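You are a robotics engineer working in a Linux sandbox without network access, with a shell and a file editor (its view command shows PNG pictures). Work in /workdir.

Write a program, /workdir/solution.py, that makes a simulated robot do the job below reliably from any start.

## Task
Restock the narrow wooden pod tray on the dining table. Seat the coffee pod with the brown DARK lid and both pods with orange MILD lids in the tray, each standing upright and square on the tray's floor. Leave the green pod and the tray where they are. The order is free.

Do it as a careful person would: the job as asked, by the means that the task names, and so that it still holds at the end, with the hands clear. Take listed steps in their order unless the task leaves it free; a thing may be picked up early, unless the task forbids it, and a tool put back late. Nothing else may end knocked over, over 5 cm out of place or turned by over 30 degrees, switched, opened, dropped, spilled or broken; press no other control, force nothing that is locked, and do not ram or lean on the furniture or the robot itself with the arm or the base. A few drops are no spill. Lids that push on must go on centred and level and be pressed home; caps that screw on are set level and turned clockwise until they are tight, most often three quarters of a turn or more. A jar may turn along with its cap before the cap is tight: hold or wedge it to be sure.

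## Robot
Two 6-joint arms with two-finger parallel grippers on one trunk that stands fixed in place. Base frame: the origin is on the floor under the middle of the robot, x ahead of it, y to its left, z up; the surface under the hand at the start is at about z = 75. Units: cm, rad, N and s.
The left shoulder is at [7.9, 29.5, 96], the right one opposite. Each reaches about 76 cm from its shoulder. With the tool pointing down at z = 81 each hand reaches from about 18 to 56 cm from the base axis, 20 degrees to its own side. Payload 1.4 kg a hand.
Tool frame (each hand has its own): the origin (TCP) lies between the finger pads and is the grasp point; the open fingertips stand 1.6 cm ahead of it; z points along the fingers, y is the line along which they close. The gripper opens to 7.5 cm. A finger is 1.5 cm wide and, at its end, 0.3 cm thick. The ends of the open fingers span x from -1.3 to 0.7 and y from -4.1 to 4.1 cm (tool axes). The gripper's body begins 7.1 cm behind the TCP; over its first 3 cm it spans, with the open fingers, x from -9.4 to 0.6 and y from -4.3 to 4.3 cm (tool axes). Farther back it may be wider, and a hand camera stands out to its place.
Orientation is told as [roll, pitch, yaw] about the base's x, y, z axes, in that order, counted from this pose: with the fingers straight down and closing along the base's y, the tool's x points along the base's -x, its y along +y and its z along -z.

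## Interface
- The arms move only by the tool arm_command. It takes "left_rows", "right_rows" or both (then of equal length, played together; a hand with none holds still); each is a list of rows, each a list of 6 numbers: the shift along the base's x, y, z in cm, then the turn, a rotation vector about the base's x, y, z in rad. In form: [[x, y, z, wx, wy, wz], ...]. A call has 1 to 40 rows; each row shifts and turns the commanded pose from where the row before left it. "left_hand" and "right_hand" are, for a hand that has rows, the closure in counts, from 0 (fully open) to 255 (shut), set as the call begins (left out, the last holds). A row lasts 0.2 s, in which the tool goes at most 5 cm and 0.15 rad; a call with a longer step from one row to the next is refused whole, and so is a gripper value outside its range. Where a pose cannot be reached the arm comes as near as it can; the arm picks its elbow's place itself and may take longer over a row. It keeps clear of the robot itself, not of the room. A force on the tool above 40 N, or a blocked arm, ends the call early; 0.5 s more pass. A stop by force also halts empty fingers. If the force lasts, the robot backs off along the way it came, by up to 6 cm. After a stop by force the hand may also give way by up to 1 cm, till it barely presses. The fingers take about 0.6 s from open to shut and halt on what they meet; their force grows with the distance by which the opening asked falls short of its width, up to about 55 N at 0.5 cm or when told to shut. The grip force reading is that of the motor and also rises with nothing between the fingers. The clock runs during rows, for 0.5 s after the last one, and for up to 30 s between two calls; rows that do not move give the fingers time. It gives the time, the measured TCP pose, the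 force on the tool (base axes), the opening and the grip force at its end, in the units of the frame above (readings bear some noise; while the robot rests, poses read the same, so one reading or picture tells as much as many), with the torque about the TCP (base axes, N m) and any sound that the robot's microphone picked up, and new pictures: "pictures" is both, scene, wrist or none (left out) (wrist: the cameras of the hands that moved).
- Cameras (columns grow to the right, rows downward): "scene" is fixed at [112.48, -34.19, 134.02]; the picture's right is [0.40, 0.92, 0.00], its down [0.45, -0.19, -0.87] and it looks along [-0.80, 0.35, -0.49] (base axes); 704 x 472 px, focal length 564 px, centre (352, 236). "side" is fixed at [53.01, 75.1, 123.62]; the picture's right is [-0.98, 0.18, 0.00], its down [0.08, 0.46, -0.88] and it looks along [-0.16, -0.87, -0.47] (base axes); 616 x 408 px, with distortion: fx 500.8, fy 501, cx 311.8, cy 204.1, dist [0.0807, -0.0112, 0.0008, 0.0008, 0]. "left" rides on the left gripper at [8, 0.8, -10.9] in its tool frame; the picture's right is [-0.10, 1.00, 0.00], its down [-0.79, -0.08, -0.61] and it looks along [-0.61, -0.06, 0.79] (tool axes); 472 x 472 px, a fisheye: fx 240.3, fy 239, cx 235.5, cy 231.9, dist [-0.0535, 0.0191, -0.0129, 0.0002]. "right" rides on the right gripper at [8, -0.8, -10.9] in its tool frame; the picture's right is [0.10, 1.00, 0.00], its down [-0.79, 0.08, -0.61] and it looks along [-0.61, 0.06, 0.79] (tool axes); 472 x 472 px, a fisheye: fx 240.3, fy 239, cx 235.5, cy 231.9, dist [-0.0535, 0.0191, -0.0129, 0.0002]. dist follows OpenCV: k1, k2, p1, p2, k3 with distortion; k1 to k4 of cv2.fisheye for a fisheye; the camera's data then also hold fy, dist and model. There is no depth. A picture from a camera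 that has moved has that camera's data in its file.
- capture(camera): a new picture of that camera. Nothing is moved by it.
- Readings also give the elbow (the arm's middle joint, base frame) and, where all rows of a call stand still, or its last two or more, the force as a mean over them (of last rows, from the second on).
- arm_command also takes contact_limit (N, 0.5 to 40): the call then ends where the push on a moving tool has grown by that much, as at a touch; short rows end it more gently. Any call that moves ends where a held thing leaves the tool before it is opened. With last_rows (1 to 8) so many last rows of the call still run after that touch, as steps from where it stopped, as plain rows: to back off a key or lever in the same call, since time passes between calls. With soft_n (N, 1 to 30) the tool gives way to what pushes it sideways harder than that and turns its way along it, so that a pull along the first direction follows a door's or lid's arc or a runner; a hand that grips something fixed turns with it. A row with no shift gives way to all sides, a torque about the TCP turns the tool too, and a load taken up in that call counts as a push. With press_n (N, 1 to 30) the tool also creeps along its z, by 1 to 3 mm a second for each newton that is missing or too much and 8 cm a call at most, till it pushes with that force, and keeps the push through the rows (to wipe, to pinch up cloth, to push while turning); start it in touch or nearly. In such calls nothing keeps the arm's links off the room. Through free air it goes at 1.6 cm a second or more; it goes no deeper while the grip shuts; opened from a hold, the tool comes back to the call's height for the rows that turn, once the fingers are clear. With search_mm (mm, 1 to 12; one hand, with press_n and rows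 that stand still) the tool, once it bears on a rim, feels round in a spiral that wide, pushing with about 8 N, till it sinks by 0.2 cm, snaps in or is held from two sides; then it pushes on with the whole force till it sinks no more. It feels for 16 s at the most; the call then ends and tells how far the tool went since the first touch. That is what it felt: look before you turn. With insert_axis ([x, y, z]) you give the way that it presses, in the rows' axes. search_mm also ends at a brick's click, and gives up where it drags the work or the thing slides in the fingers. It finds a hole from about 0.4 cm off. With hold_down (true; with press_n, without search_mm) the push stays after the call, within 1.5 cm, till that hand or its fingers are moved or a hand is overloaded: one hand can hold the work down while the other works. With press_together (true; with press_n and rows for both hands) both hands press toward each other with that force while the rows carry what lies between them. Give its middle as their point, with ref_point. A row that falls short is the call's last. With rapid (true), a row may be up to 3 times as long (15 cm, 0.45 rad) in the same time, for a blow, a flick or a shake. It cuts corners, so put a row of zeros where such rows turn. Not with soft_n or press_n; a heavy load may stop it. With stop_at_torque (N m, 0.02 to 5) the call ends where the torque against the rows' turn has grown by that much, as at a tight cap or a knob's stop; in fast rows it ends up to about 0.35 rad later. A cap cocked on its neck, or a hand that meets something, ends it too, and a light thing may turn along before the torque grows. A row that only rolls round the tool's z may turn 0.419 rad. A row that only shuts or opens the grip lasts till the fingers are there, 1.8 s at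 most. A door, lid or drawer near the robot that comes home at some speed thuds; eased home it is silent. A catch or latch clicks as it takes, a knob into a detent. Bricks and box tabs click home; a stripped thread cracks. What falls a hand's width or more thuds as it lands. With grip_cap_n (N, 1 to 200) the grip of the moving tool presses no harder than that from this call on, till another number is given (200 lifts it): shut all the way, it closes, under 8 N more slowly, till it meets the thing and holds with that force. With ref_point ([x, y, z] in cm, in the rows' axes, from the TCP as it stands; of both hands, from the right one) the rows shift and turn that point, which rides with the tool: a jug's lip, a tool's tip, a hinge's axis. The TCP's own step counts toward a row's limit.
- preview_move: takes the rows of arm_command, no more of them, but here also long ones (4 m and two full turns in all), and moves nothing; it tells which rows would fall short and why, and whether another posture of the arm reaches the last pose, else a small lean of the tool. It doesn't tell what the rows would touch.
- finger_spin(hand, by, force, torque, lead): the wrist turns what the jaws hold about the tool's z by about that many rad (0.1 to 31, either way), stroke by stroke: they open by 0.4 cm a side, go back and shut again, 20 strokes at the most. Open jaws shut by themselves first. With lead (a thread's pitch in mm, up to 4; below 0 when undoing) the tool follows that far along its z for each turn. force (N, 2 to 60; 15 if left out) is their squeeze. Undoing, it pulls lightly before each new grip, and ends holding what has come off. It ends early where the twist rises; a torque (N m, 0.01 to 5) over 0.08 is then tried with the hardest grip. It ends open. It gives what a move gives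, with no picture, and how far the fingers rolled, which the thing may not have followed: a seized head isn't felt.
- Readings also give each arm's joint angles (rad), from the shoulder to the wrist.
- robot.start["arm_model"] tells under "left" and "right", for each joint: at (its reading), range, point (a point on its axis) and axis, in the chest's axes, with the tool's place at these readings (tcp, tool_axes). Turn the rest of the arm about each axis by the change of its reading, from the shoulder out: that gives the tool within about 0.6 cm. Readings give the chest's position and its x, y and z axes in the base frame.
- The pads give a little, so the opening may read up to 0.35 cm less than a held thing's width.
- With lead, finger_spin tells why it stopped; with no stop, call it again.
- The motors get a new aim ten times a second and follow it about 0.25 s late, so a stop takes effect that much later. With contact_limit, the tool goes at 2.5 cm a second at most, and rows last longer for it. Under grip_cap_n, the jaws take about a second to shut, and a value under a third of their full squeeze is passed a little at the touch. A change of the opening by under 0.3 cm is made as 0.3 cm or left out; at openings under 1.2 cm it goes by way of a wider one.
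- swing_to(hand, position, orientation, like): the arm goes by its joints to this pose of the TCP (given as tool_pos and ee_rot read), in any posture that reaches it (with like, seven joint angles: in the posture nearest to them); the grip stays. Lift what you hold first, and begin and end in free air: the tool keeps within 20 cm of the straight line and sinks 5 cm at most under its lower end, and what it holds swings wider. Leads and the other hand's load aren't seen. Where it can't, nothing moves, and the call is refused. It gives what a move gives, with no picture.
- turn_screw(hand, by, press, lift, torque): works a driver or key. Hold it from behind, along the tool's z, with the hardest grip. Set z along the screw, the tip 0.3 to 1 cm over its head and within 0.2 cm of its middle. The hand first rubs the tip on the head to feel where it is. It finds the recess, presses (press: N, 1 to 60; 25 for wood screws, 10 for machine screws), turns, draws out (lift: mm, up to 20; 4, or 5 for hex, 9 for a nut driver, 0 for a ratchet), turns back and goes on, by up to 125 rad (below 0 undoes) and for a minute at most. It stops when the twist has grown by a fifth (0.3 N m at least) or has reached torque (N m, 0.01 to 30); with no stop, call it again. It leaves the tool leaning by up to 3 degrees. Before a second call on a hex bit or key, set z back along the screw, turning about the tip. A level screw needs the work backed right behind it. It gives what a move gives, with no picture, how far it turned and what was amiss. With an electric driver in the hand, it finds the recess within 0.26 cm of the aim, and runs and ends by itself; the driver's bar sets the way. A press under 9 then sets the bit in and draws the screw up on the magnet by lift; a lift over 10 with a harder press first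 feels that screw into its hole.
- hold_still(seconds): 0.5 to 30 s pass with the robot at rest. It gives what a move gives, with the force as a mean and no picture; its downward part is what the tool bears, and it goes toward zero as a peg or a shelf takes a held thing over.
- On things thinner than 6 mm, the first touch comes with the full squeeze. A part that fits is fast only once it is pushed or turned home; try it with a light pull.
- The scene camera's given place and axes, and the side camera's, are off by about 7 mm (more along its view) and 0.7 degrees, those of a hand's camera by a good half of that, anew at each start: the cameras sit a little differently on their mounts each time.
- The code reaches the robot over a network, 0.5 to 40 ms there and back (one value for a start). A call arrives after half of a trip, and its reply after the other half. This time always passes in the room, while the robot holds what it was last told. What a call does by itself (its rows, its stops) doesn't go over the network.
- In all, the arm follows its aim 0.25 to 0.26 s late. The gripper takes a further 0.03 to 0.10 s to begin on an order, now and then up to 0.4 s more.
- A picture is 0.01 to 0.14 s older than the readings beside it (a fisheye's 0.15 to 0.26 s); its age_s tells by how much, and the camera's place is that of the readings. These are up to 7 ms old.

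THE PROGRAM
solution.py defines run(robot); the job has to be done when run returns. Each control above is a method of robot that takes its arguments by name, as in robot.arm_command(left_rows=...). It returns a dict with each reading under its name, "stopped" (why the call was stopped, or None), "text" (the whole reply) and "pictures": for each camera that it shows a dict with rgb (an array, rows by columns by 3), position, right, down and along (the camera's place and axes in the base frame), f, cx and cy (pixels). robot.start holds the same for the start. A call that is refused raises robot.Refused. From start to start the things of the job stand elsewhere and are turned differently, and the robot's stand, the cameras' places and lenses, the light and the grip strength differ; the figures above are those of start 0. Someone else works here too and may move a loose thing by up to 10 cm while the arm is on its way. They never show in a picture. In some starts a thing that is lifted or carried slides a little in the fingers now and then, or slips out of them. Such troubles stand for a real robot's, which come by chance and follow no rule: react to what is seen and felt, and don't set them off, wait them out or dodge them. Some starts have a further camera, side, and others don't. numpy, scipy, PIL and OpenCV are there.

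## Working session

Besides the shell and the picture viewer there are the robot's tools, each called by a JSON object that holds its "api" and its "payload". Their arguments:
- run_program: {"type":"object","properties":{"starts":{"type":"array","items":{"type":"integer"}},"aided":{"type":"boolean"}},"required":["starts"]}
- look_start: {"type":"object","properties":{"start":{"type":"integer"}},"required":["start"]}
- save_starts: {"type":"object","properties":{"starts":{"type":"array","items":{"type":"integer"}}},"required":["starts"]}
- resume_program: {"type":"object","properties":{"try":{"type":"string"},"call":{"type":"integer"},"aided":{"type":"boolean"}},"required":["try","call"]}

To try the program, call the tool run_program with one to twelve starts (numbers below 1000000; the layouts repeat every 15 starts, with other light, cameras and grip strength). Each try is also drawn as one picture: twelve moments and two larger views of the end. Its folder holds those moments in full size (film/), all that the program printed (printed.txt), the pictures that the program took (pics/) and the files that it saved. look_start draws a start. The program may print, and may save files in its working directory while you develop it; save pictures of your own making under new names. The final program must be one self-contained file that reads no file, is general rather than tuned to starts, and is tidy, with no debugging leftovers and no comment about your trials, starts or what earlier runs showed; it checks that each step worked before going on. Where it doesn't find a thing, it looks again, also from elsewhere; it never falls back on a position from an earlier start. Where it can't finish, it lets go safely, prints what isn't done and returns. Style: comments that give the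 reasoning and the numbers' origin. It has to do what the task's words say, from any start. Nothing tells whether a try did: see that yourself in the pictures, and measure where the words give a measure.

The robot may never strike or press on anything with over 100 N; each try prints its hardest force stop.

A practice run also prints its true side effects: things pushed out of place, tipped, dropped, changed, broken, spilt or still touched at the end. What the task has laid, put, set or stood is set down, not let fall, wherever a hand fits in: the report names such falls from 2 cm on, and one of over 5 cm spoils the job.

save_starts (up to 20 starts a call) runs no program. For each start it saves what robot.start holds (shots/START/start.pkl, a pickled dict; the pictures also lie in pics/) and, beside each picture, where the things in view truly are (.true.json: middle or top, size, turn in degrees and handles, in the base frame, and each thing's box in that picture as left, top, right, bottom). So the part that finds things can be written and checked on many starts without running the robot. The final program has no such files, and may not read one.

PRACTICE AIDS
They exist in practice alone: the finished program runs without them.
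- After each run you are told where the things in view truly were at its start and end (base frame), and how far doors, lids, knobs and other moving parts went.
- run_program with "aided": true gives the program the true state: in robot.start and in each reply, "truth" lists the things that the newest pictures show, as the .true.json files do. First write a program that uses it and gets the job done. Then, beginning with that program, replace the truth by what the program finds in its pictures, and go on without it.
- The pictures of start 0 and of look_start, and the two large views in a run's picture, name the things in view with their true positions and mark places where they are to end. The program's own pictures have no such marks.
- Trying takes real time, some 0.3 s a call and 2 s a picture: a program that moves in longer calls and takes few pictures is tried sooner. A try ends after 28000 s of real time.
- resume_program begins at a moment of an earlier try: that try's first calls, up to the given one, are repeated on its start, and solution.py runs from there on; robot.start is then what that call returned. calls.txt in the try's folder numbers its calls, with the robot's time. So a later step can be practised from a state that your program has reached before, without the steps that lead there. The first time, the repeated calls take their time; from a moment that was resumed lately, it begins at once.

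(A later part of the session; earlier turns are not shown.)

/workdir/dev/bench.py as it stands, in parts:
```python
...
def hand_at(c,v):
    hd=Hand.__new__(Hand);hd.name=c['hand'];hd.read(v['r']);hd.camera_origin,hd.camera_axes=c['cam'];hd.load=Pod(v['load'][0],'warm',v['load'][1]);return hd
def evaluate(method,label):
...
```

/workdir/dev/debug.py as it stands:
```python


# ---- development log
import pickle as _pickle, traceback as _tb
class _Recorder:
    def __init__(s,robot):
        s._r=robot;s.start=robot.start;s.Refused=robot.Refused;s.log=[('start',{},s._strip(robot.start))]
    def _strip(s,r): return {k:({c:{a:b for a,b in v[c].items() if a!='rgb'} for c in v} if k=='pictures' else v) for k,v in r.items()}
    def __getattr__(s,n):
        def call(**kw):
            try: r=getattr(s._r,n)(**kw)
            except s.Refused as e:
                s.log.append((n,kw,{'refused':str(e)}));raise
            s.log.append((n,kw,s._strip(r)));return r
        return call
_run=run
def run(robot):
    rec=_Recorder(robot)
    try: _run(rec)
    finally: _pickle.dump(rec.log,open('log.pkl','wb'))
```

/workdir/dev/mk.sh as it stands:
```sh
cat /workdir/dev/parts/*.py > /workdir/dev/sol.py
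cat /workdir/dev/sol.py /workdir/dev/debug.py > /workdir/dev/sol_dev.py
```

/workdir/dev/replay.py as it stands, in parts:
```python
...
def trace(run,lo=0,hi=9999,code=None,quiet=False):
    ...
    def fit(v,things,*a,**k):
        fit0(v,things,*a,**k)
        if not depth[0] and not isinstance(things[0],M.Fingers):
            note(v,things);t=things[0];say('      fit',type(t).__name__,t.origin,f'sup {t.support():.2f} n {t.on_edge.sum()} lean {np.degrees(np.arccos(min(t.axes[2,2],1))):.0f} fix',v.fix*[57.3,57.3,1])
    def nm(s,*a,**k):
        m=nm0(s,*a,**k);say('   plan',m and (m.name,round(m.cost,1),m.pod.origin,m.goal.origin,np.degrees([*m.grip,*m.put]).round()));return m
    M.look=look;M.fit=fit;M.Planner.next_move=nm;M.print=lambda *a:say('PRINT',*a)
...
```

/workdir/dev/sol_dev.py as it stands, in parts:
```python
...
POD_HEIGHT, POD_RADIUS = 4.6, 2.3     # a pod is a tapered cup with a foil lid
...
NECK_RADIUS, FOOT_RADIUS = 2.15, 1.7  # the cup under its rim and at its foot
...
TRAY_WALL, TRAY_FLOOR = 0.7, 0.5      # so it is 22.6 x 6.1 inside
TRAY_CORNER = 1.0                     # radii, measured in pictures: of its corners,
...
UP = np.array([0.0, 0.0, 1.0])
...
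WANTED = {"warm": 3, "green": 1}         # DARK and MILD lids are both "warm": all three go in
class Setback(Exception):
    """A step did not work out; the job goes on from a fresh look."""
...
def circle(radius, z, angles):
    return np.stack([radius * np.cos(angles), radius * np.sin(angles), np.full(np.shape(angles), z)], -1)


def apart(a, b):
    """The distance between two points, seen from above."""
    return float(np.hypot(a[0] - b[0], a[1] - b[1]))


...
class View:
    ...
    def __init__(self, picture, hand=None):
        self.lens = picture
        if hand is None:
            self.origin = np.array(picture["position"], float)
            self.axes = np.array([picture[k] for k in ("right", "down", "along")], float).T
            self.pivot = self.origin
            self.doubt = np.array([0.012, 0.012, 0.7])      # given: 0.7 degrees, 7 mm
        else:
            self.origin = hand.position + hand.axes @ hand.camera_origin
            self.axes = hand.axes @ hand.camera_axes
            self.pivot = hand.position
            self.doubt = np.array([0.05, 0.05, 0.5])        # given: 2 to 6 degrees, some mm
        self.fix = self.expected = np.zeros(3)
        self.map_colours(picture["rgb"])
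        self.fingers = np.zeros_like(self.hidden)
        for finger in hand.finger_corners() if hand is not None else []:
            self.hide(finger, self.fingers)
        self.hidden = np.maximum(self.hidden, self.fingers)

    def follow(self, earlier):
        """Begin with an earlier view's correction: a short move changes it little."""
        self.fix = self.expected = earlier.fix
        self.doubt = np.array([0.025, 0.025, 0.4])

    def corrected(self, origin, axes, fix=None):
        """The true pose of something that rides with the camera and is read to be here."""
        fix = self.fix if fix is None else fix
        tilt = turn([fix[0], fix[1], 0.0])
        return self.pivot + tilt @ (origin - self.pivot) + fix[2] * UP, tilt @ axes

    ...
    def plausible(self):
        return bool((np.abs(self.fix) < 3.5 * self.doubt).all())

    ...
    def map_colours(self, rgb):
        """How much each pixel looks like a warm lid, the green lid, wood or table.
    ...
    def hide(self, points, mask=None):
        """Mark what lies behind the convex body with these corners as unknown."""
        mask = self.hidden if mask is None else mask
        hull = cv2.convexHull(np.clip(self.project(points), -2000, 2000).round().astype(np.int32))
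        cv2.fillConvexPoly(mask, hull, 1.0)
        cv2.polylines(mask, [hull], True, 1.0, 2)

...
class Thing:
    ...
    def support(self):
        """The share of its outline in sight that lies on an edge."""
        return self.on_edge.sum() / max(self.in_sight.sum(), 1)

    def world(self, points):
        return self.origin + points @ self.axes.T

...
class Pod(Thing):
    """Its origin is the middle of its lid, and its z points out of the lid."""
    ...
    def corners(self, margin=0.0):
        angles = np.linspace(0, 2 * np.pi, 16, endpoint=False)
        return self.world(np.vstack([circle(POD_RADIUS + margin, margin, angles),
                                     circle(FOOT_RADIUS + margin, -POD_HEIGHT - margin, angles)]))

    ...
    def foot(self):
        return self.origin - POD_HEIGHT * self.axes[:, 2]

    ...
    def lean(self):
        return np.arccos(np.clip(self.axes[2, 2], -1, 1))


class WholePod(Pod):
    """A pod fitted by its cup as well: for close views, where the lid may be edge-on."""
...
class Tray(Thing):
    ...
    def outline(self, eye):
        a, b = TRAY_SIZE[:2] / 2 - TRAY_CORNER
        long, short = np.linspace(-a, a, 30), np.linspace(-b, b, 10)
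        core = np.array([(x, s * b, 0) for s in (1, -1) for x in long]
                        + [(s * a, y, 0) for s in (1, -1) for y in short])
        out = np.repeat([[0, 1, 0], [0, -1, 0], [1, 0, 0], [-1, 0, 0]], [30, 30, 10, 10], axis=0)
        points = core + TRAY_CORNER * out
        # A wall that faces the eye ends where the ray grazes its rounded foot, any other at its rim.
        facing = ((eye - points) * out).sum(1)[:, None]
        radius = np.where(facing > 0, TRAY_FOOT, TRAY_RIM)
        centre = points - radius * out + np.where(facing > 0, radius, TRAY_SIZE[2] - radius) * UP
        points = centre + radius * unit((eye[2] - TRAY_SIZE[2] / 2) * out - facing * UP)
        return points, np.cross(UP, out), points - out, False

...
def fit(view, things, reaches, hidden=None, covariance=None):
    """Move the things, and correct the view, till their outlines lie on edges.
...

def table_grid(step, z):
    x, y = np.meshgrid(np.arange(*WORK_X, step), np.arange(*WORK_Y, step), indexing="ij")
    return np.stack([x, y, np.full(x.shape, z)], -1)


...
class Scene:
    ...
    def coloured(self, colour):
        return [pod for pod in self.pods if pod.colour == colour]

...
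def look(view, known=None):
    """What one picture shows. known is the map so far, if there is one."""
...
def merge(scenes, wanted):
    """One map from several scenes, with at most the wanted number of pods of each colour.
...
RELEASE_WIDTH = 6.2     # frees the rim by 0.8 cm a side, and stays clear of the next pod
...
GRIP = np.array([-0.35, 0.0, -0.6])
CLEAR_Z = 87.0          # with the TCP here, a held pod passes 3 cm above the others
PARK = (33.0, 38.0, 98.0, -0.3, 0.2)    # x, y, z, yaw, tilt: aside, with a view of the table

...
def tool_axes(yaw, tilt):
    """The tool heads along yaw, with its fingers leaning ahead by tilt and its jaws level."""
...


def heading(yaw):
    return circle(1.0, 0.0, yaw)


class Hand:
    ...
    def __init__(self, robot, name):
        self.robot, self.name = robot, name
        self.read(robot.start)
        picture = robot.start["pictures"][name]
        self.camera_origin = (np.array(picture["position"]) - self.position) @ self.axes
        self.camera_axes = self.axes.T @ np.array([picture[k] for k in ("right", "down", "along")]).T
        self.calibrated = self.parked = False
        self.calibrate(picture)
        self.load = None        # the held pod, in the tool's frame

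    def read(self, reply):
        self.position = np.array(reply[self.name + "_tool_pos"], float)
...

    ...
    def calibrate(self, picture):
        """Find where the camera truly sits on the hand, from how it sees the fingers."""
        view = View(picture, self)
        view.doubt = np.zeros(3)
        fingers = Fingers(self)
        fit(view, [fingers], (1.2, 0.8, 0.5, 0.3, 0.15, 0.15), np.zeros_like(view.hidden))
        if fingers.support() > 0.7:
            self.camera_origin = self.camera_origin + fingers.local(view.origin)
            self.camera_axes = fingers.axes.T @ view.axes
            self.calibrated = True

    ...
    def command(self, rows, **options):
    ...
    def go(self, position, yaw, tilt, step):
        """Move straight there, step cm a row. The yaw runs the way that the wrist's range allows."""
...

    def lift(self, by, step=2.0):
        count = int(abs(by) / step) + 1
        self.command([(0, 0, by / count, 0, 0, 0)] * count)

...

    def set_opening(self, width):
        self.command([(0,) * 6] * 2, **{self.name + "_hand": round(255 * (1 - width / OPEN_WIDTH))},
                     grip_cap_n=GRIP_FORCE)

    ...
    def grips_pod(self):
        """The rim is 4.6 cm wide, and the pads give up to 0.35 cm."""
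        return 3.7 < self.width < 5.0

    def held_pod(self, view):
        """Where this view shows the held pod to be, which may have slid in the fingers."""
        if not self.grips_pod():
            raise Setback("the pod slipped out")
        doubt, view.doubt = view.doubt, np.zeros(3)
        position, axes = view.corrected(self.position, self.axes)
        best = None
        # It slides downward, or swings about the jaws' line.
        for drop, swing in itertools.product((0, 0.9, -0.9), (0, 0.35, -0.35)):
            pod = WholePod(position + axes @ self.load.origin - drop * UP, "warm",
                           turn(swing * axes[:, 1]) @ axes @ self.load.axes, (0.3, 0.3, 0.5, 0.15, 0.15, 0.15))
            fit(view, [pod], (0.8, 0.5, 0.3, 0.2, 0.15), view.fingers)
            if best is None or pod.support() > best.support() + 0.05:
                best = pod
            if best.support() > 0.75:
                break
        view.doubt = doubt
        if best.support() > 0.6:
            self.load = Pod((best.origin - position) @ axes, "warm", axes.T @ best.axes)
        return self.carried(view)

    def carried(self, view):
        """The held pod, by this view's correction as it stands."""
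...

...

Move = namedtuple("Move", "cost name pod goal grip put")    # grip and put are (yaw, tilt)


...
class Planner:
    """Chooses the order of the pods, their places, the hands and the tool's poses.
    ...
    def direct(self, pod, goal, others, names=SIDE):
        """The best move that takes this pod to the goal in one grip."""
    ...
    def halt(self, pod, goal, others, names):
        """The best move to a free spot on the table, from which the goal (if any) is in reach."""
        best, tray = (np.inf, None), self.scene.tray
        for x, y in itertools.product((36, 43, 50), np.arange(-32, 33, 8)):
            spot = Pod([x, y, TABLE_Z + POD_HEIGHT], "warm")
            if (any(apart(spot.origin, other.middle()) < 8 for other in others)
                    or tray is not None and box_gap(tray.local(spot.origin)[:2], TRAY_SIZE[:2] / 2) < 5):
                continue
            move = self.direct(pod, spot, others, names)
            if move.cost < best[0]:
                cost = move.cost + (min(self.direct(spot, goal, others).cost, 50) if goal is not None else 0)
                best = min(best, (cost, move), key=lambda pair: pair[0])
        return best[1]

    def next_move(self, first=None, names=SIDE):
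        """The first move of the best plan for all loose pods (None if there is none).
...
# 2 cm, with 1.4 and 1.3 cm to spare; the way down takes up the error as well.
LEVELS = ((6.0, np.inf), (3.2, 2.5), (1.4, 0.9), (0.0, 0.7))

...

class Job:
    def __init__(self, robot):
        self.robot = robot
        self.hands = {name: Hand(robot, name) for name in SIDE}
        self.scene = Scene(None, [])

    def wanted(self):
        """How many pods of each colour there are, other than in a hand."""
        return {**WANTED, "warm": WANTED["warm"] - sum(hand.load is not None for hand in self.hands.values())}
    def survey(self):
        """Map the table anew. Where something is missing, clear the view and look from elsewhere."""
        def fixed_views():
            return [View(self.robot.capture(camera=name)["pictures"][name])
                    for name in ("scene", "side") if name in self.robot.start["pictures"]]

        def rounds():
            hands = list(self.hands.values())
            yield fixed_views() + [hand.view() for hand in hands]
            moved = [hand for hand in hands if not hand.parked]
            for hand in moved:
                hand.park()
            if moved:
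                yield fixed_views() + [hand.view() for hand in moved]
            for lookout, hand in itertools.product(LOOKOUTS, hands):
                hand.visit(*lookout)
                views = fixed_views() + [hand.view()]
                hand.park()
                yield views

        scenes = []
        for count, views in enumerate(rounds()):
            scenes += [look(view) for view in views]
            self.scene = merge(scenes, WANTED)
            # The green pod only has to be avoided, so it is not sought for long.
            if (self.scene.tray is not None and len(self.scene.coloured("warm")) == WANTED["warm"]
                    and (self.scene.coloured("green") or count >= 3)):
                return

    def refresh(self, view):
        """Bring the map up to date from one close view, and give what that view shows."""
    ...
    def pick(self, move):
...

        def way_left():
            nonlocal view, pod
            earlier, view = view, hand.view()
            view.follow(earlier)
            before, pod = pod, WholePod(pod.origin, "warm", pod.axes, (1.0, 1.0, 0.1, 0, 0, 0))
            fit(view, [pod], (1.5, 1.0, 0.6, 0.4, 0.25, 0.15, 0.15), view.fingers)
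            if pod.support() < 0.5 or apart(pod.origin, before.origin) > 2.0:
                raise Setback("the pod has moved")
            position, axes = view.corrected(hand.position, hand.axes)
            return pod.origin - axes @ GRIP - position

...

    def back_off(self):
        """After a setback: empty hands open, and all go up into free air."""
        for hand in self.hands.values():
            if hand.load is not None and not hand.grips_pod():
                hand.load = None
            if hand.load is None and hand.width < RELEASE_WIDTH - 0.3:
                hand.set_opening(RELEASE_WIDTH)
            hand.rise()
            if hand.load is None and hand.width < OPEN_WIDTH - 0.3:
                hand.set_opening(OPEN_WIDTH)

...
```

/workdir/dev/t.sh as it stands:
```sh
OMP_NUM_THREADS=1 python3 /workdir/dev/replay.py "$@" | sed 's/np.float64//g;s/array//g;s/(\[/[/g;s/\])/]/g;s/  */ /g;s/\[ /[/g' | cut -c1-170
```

```bash
cd /workdir; cat > dev/edit.py <<'EOF'
P={k:f'/workdir/dev/parts/{v}.py' for k,v in dict(D='10_head',V='20_view',T='30_things',S='35_scene',H='40_hand',P='50_plan',J='60_job').items()}
def sub(k,a,b):
    s=open(P[k]).read();assert s.count(a)==1,(k,a,s.count(a));open(P[k],'w').write(s.replace(a,b))
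def between(k,a,z,b):
    """replace from a up to (not including) z; z None = to the end"""
    s=open(P[k]).read();assert s.count(a)==1,(k,a,s.count(a));i=s.index(a);j=len(s) if z is None else s.index(z,i+1);open(P[k],'w').write(s[:i]+b+s[j:])
EOF
python3 - <<'EOF'
import sys;sys.path.insert(0,'dev')
from edit import *
between('V','        if hand is None:\n            self.origin','        self.map_colours(','''        self.expected = np.zeros(3)
        if hand is None:
            self.origin = np.array(picture["position"], float)
            self.axes = np.array([picture[k] for k in ("right", "down", "along")], float).T
            self.pivot = self.origin
            self.doubt = np.array([0.012, 0.012, 0.7])      # given: 0.7 degrees, 7 mm
        else:
            self.origin = hand.position + hand.axes @ hand.camera_origin
            self.axes = hand.axes @ hand.camera_axes
            self.pivot = hand.position
            self.doubt = np.array([0.05, 0.05, 0.6])        # given: 2 to 6 degrees, some mm
        self.limit = 3.5 * self.doubt
        if hand is not None and hand.fix is not None:
            # Most of an arm's error stays with it from one posture to the next.
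            self.expected, self.doubt = hand.fix * [0.7, 0.7, 1], np.array([0.035, 0.035, 0.3])
        self.fix = self.expected
''')
between('V','    def follow(self','    def corrected(','')
sub('V','(np.abs(self.fix) < 3.5 * self.doubt)','(np.abs(self.fix) < self.limit)')
between('T','        long, short = np.linspace','        points = core + TRAY_CORNER','''        # 30 points along each side, then 16 round each end, its corners included.
        bends = np.r_[-1.1, -0.8, -0.5, np.zeros(10), 0.5, 0.8, 1.1]
        across = np.r_[[-b] * 3, np.linspace(-b, b, 10), [b] * 3]
        core = np.array([(x, s * b, 0) for s in (1, -1) for x in np.linspace(-a, a, 30)]
                        + [(s * a, s * y, 0) for s in (1, -1) for y in across])
        out = circle(1, 0, np.r_[[np.pi / 2] * 30, [-np.pi / 2] * 30, bends, bends + np.pi])
''')
sub('T','''def table_grid(''','''class Tracker:
    """Follows one thing through a hand's views on its way down.

    One view, above all a slanting one, mixes up range, height and tilt. The
    arm's errors change little over a short move, so views from several heights
    sort them out. This is a Kalman filter, with fit() as its update.
    """

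    def __init__(self, view, thing, drift, hidden):
        self.thing, self.drift, self.view = thing, np.array(drift), view
        self.covariance = fit(view, [thing], (0.6, 0.4, 0.25, 0.15, 0.15), hidden)

    def update(self, view, hidden):
        view.fix = view.expected = self.view.fix
        view.doubt, self.thing.doubt = np.array([0.008, 0.008, 0.08]), self.drift
        self.covariance = fit(view, [self.thing], (1.4, 1.0, 0.7, 0.4, 0.25, 0.15, 0.15), hidden, self.covariance)
        self.view = view


def table_grid(''')
sub('H','''        self.calibrated = self.parked = False
        self.calibrate(picture)
        self.load = None        # the held pod, in the tool's frame
''','''        self.calibrated = self.parked = False
        self.fix = None         # the correction of its view at the last grip
        self.load = None        # the held pod, in the tool's frame
        self.calibrate(picture)
''')
sub('H','''        view.doubt = np.zeros(3)
        fingers =''','''        view.fix = view.expected = view.doubt = np.zeros(3)
        fingers =''')
sub('H','''CLEAR_Z = 87.0          # with the TCP here, a held pod passes 3 cm above the others
''','''# With the TCP here, a held pod passes 5 cm above the others. A stretched arm dips
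# by up to 2.7 cm where its elbow turns back.
CLEAR_Z = 89.5
''')
between('H','    def lift(self','    def set_opening','''    def shift(self, by, step):
        count = int(np.linalg.norm(by) / step) + 1
        self.command([(*by / count, 0, 0, 0)] * count)

    def clear_z(self):
        """CLEAR_Z, as this arm reads it."""
        return CLEAR_Z - (0.0 if self.fix is None else self.fix[2])

    def rise(self):
        """Go straight up till the hand, and what it holds, clear every pod."""
        for _ in range(2):
            if self.position[2] < self.clear_z() - 1.2:
                # Friction keeps back about 1.5 cm.
                self.shift((self.clear_z() - self.position[2] + 1.5) * UP, 2.0)

''')
sub('H','''        doubt, view.doubt = view.doubt, np.zeros(3)
''','''        doubt, view.doubt = view.doubt, np.zeros(3)     # it rides with the camera
''')
between('J','LEVELS = (','class Job:','''LEVELS = ((9.0, np.inf), (6.0, 2.0), (3.2, 1.5), (1.4, 0.9), (0.0, 0.7))


def descend(hand, pose, way_left, sideways, deeper):
    """Steer the hand down to a place, by way_left(): the shift still to go, as seen now.

    It may end off by so much sideways, and by so much too deep.
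    """
    lag = np.zeros(3)
    for halts in range(14):
        way = way_left()
        height, off = -way[2], np.hypot(way[0], way[1])
        # Friction makes the last millimetres a matter of luck, so don't insist for ever.
        ease = 0.05 * max(halts - 6, 0)
        if -deeper - ease < height < 0.35 + ease and off < sideways + ease:
            return
        # Go down about half of the height at a time: a stretched arm may overshoot by 2 cm.
        level = min([z for z, allowed in LEVELS if off < allowed and z > 0.45 * height - 1.2], default=LEVELS[0][0])
        aim = hand.position + way + level * UP
        hand.go(aim, *pose, 0.5 + level / 4)
        # Below the lids, more lag than friction gives means that the hand bears on something.
        lag = lag + aim - hand.position if level < POD_HEIGHT else np.zeros(3)
        if lag[2] < -3.2 or np.hypot(lag[0], lag[1]) > 1.8:
            hand.shift(-lag, 1.0)
            raise Setback(f"the {hand.name} hand met something on its way down")
    raise Setback(f"the {hand.name} hand did not settle at its place")


def touch_down(hand, way_left):
    """Lower the held pod till it stands, then take the push off, lest the hand sink as it opens."""
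    push = 0.0
    while push < 3.2:
        before = hand.position[2]
        hand.shift(-0.45 * UP, 0.25)
        sunk = before - hand.position[2]
        push += 0.45 - sunk
        # A hand that stalls may only be taking up friction, so the view has to agree.
        # On the tray's wall, the pod would be 1.5 cm too high.
        way = way_left()
        if way[2] > 2.0:
            break
        if sunk < 0.2 and -way[2] < (0.45 if push < 1.5 else 1.0):
            hand.shift(max(push, 0.1) * UP, 0.5)
            return way
    hand.shift(max(push, 0.1) * UP, 0.5)
    raise Setback("the pod did not come to stand")


''')
between('J','''        def way_left():
            nonlocal view, pod''','    def back_off','''        pod = WholePod(pod.origin, "warm", pod.axes)
        tracker = Tracker(view, pod, (0.4, 0.4, 0.02, 0, 0, 0), view.fingers)

        def way_left():
            before, view = pod.origin, hand.view()
            tracker.update(view, view.fingers)
            if pod.support() < 0.5 or apart(pod.origin, before) > 2.0:
                raise Setback("the pod has moved")
            position, axes = view.corrected(hand.position, hand.axes)
            return pod.origin - axes @ GRIP - position

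        descend(hand, move.grip, way_left, sideways=0.35, deeper=0.3)
        hand.fix = tracker.view.fix
        # The fingers centre the pod between them.
        position, axes = tracker.view.corrected(hand.position, hand.axes)
        load = Pod((pod.origin - position) @ axes * [1, 0, 1], "warm", axes.T @ pod.axes)
        hand.set_opening(0.0)
        if not hand.grips_pod():
            raise Setback("the grip missed the pod")
        hand.load = load
        self.scene.pods.remove(mapped)

    def plan_put(self, hand, view):
        """The move that sets down the held pod."""
        pod, planner = hand.carried(view), Planner(self.scene)
        axis = pod.axes[:, 2]
        planner.held[pod] = (hand.name, hand.tilt + np.arctan2(axis @ heading(hand.yaw), axis[2]))
        move = planner.next_move(pod, [hand.name])
        if move is None:
            raise Setback("there is no place in reach for the held pod")
        return move

    def carry(self, hand):
        """Bring the held pod near its place. Gives the move, and what the hand sees there.

        The tray may have been moved and the pod may have slid, so the place is
        chosen again after each look, till a look bears the last choice out.
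        """
        view = hand.view()
        hand.held_pod(view)
        move = self.plan_put(hand, view)
        for misses in range(4):
            # A hand that leans far looks past the place under it, so it stands back to look.
            back = 14 * max(move.put[1] - 0.35, 0) + 3 * misses
            stand = move.goal.origin - tool_axes(*move.put) @ hand.load.origin - back * heading(move.put[0])
            hand.go(np.r_[stand[:2], hand.clear_z()], *move.put, 2.5)
            view = hand.view()
            view.hide(hand.held_pod(view).corners(0.4))
            seen = self.refresh(view)
            earlier, move = move, self.plan_put(hand, view)
            if (apart(move.goal.origin, earlier.goal.origin) < 3.5 and (seen.tray is not None or not move.seats)
                    and np.abs(np.subtract(move.put, earlier.put)).max() < 0.3):
                return move, seen
        self.survey()
        raise Setback("the place for the pod is not in sight")

    def put(self, hand):
        move, seen = self.carry(hand)
        goal, tray = move.goal.foot(), seen.tray

        def unknown(view):
            for other in self.scene.pods:
                view.hide(other.corners(0.5))
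            return view.hidden

        if move.seats:
            # The place is kept in the tray's own frame, on its middle line.
            slot = np.array([(goal - self.scene.tray.origin) @ tray.axes[:, 0], 0, TRAY_FLOOR])
            tray.doubt[:2] = 1.0
            tracker = Tracker(seen.view, tray, (0.15, 0.15, 0, 0, 0, 0.01), unknown(seen.view))

        def way_left():
            view = hand.view()
            view.fix = view.expected = tracker.view.fix if move.seats else seen.view.fix
            view.hide(hand.held_pod(view).corners(0.4))
            if move.seats:
                tracker.update(view, unknown(view))
                if tray.in_sight.sum() > 10 and tray.support() < 0.55:
                    raise Setback("the tray has moved")
            pod = hand.carried(view)
            lowest = pod.foot() - FOOT_RADIUS * np.sin(pod.lean()) * UP
            return (tray.world(slot) if move.seats else goal) - lowest

        # Sideways corrections end just above the floor, where they drag nothing.
        descend(hand, move.put, lambda: way_left() + 0.6 * UP, sideways=0.45, deeper=0.9)
        way = touch_down(hand, way_left)
        if np.hypot(way[0], way[1]) > 1.1:      # the foot has 1.35 cm to the wall
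            raise Setback("the pod came down off its place")
        hand.load = None
        hand.set_opening(RELEASE_WIDTH)

''')
sub('J','''            self.scene = merge(scenes, WANTED)
''','''            self.scene = merge(scenes, self.wanted())
''')
sub('J','''len(self.scene.coloured("warm")) == WANTED["warm"]
''','''len(self.scene.coloured("warm")) == self.wanted()["warm"]
''')
sub('P','''Move = namedtuple("Move", "cost name pod goal grip put")    # grip and put are (yaw, tilt)
''','''# grip and put are (yaw, tilt); seats tells whether the goal is in the tray.
Move = namedtuple("Move", "cost name pod goal grip put seats", defaults=[True])
''')
sub('P','move = self.direct(pod, spot, others, names)\n','move = self.direct(pod, spot, others, names)._replace(seats=False)\n')
s=open('dev/replay.py').read().replace("        fit0(v,things,*a,**k)\n","        res=fit0(v,things,*a,**k)\n").replace("v.fix*[57.3,57.3,1])\n    def nm","v.fix*[57.3,57.3,1])\n        return res\n    def nm");open('dev/replay.py','w').write(s)
s=open('dev/bench.py').read().replace("hd.name=c['hand'];","hd.name=c['hand'];hd.fix=None;");open('dev/bench.py','w').write(s)
EOF
sh dev/mk.sh; OMP_NUM_THREADS=1 python3 dev/bench2.py | tail -14; cp dev/sol_dev.py solution.py
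```

```text
  tilt>33 low   n8 mean(ahead,side,z) [-0.21  0.01  0.08] sd [0.26 0.1  0.09] max(along,across) [0.46 0.28] sup 0.89
  tilt>33 lower n8 mean(ahead,side,z) [-0.13  0.01  0.03] sd [0.21 0.1  0.1 ] max(along,across) [0.39 0.34] sup 0.86
kalman
  tilt<33 over  n27 mean(ahead,side,z) [-0.21  0.05  0.  ] sd [0.24 0.14 0.11] max(along,across) [0.84 0.65] sup 0.95
  tilt<33 low   n27 mean(ahead,side,z) [-0.11  0.01  0.02] sd [0.28 0.07 0.07] max(along,across) [1.43 0.33] sup 0.9
  tilt<33 lower n27 mean(ahead,side,z) [-0.07 -0.01  0.03] sd [0.3  0.05 0.1 ] max(along,across) [1.59 0.12] sup 0.58
  tilt>33 over  n8 mean(ahead,side,z) [-0.19  0.06 -0.03] sd [0.43 0.21 0.18] max(along,across) [1.08 0.52] sup 0.94
  tilt>33 low   n8 mean(ahead,side,z) [-0.15  0.01  0.06] sd [0.24 0.1  0.08] max(along,across) [0.48 0.27] sup 0.96
  tilt>33 lower n8 mean(ahead,side,z) [-0.09  0.02  0.03] sd [0.22 0.08 0.1 ] max(along,across) [0.37 0.35] sup 0.85
4 41 [30.19  0.   -0.83  0.17  0.01 -0.84  0.14  1.  ]
4 42 [31.51  1.   -1.43  0.1  -0.02 -1.43  0.04  0.97]
4 43 [29.68  2.   -1.58  0.07  0.4  -1.59  0.01  0.58]
4 44 [31.11  3.   -1.49  0.04  0.02 -1.49 -0.01  0.75]
8 14 [36.61  0.   -1.16  0.31 -0.46  1.08  0.52  1.  ]
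```

```bash
cd /workdir; ls; ls dev dev/parts runs; wc -l dev/parts/*.py; cat dev/mk.sh
```

```text
dev
pics
runs
shots
solution.py
start0
dev:
aided1.py
bench.py
bench0.py
bench1.py
bench2.py
carries.pkl
col.py
col2.py
data.py
debug.py
edit.py
fing.py
geo.py
inhand.py
kin.py
m0.png
m1.png
m2.py
m3.py
mk.sh
parts
rep.py
replay.py
rows.pkl
show.py
sol.py
sol_dev.py
summ.py
t.sh
tcal.py
theld.py
tlook.py
tplan.py
tplan2.py
v1.py

dev/parts:
10_head.py
20_view.py
30_things.py
35_scene.py
40_hand.py
50_plan.py
60_job.py

runs:
002_start0
003_start1
003_start10
003_start11
003_start12
003_start2
003_start3
003_start4
003_start5
003_start6
003_start7
003_start8
003_start9
004_start3
004_start7
005_start22
005_start25
   58 dev/parts/10_head.py
  166 dev/parts/20_view.py
  314 dev/parts/30_things.py
  107 dev/parts/35_scene.py
  177 dev/parts/40_hand.py
  201 dev/parts/50_plan.py
  260 dev/parts/60_job.py
 1283 total
cat /workdir/dev/parts/*.py > /workdir/dev/sol.py
cat /workdir/dev/sol.py /workdir/dev/debug.py > /workdir/dev/sol_dev.py
```

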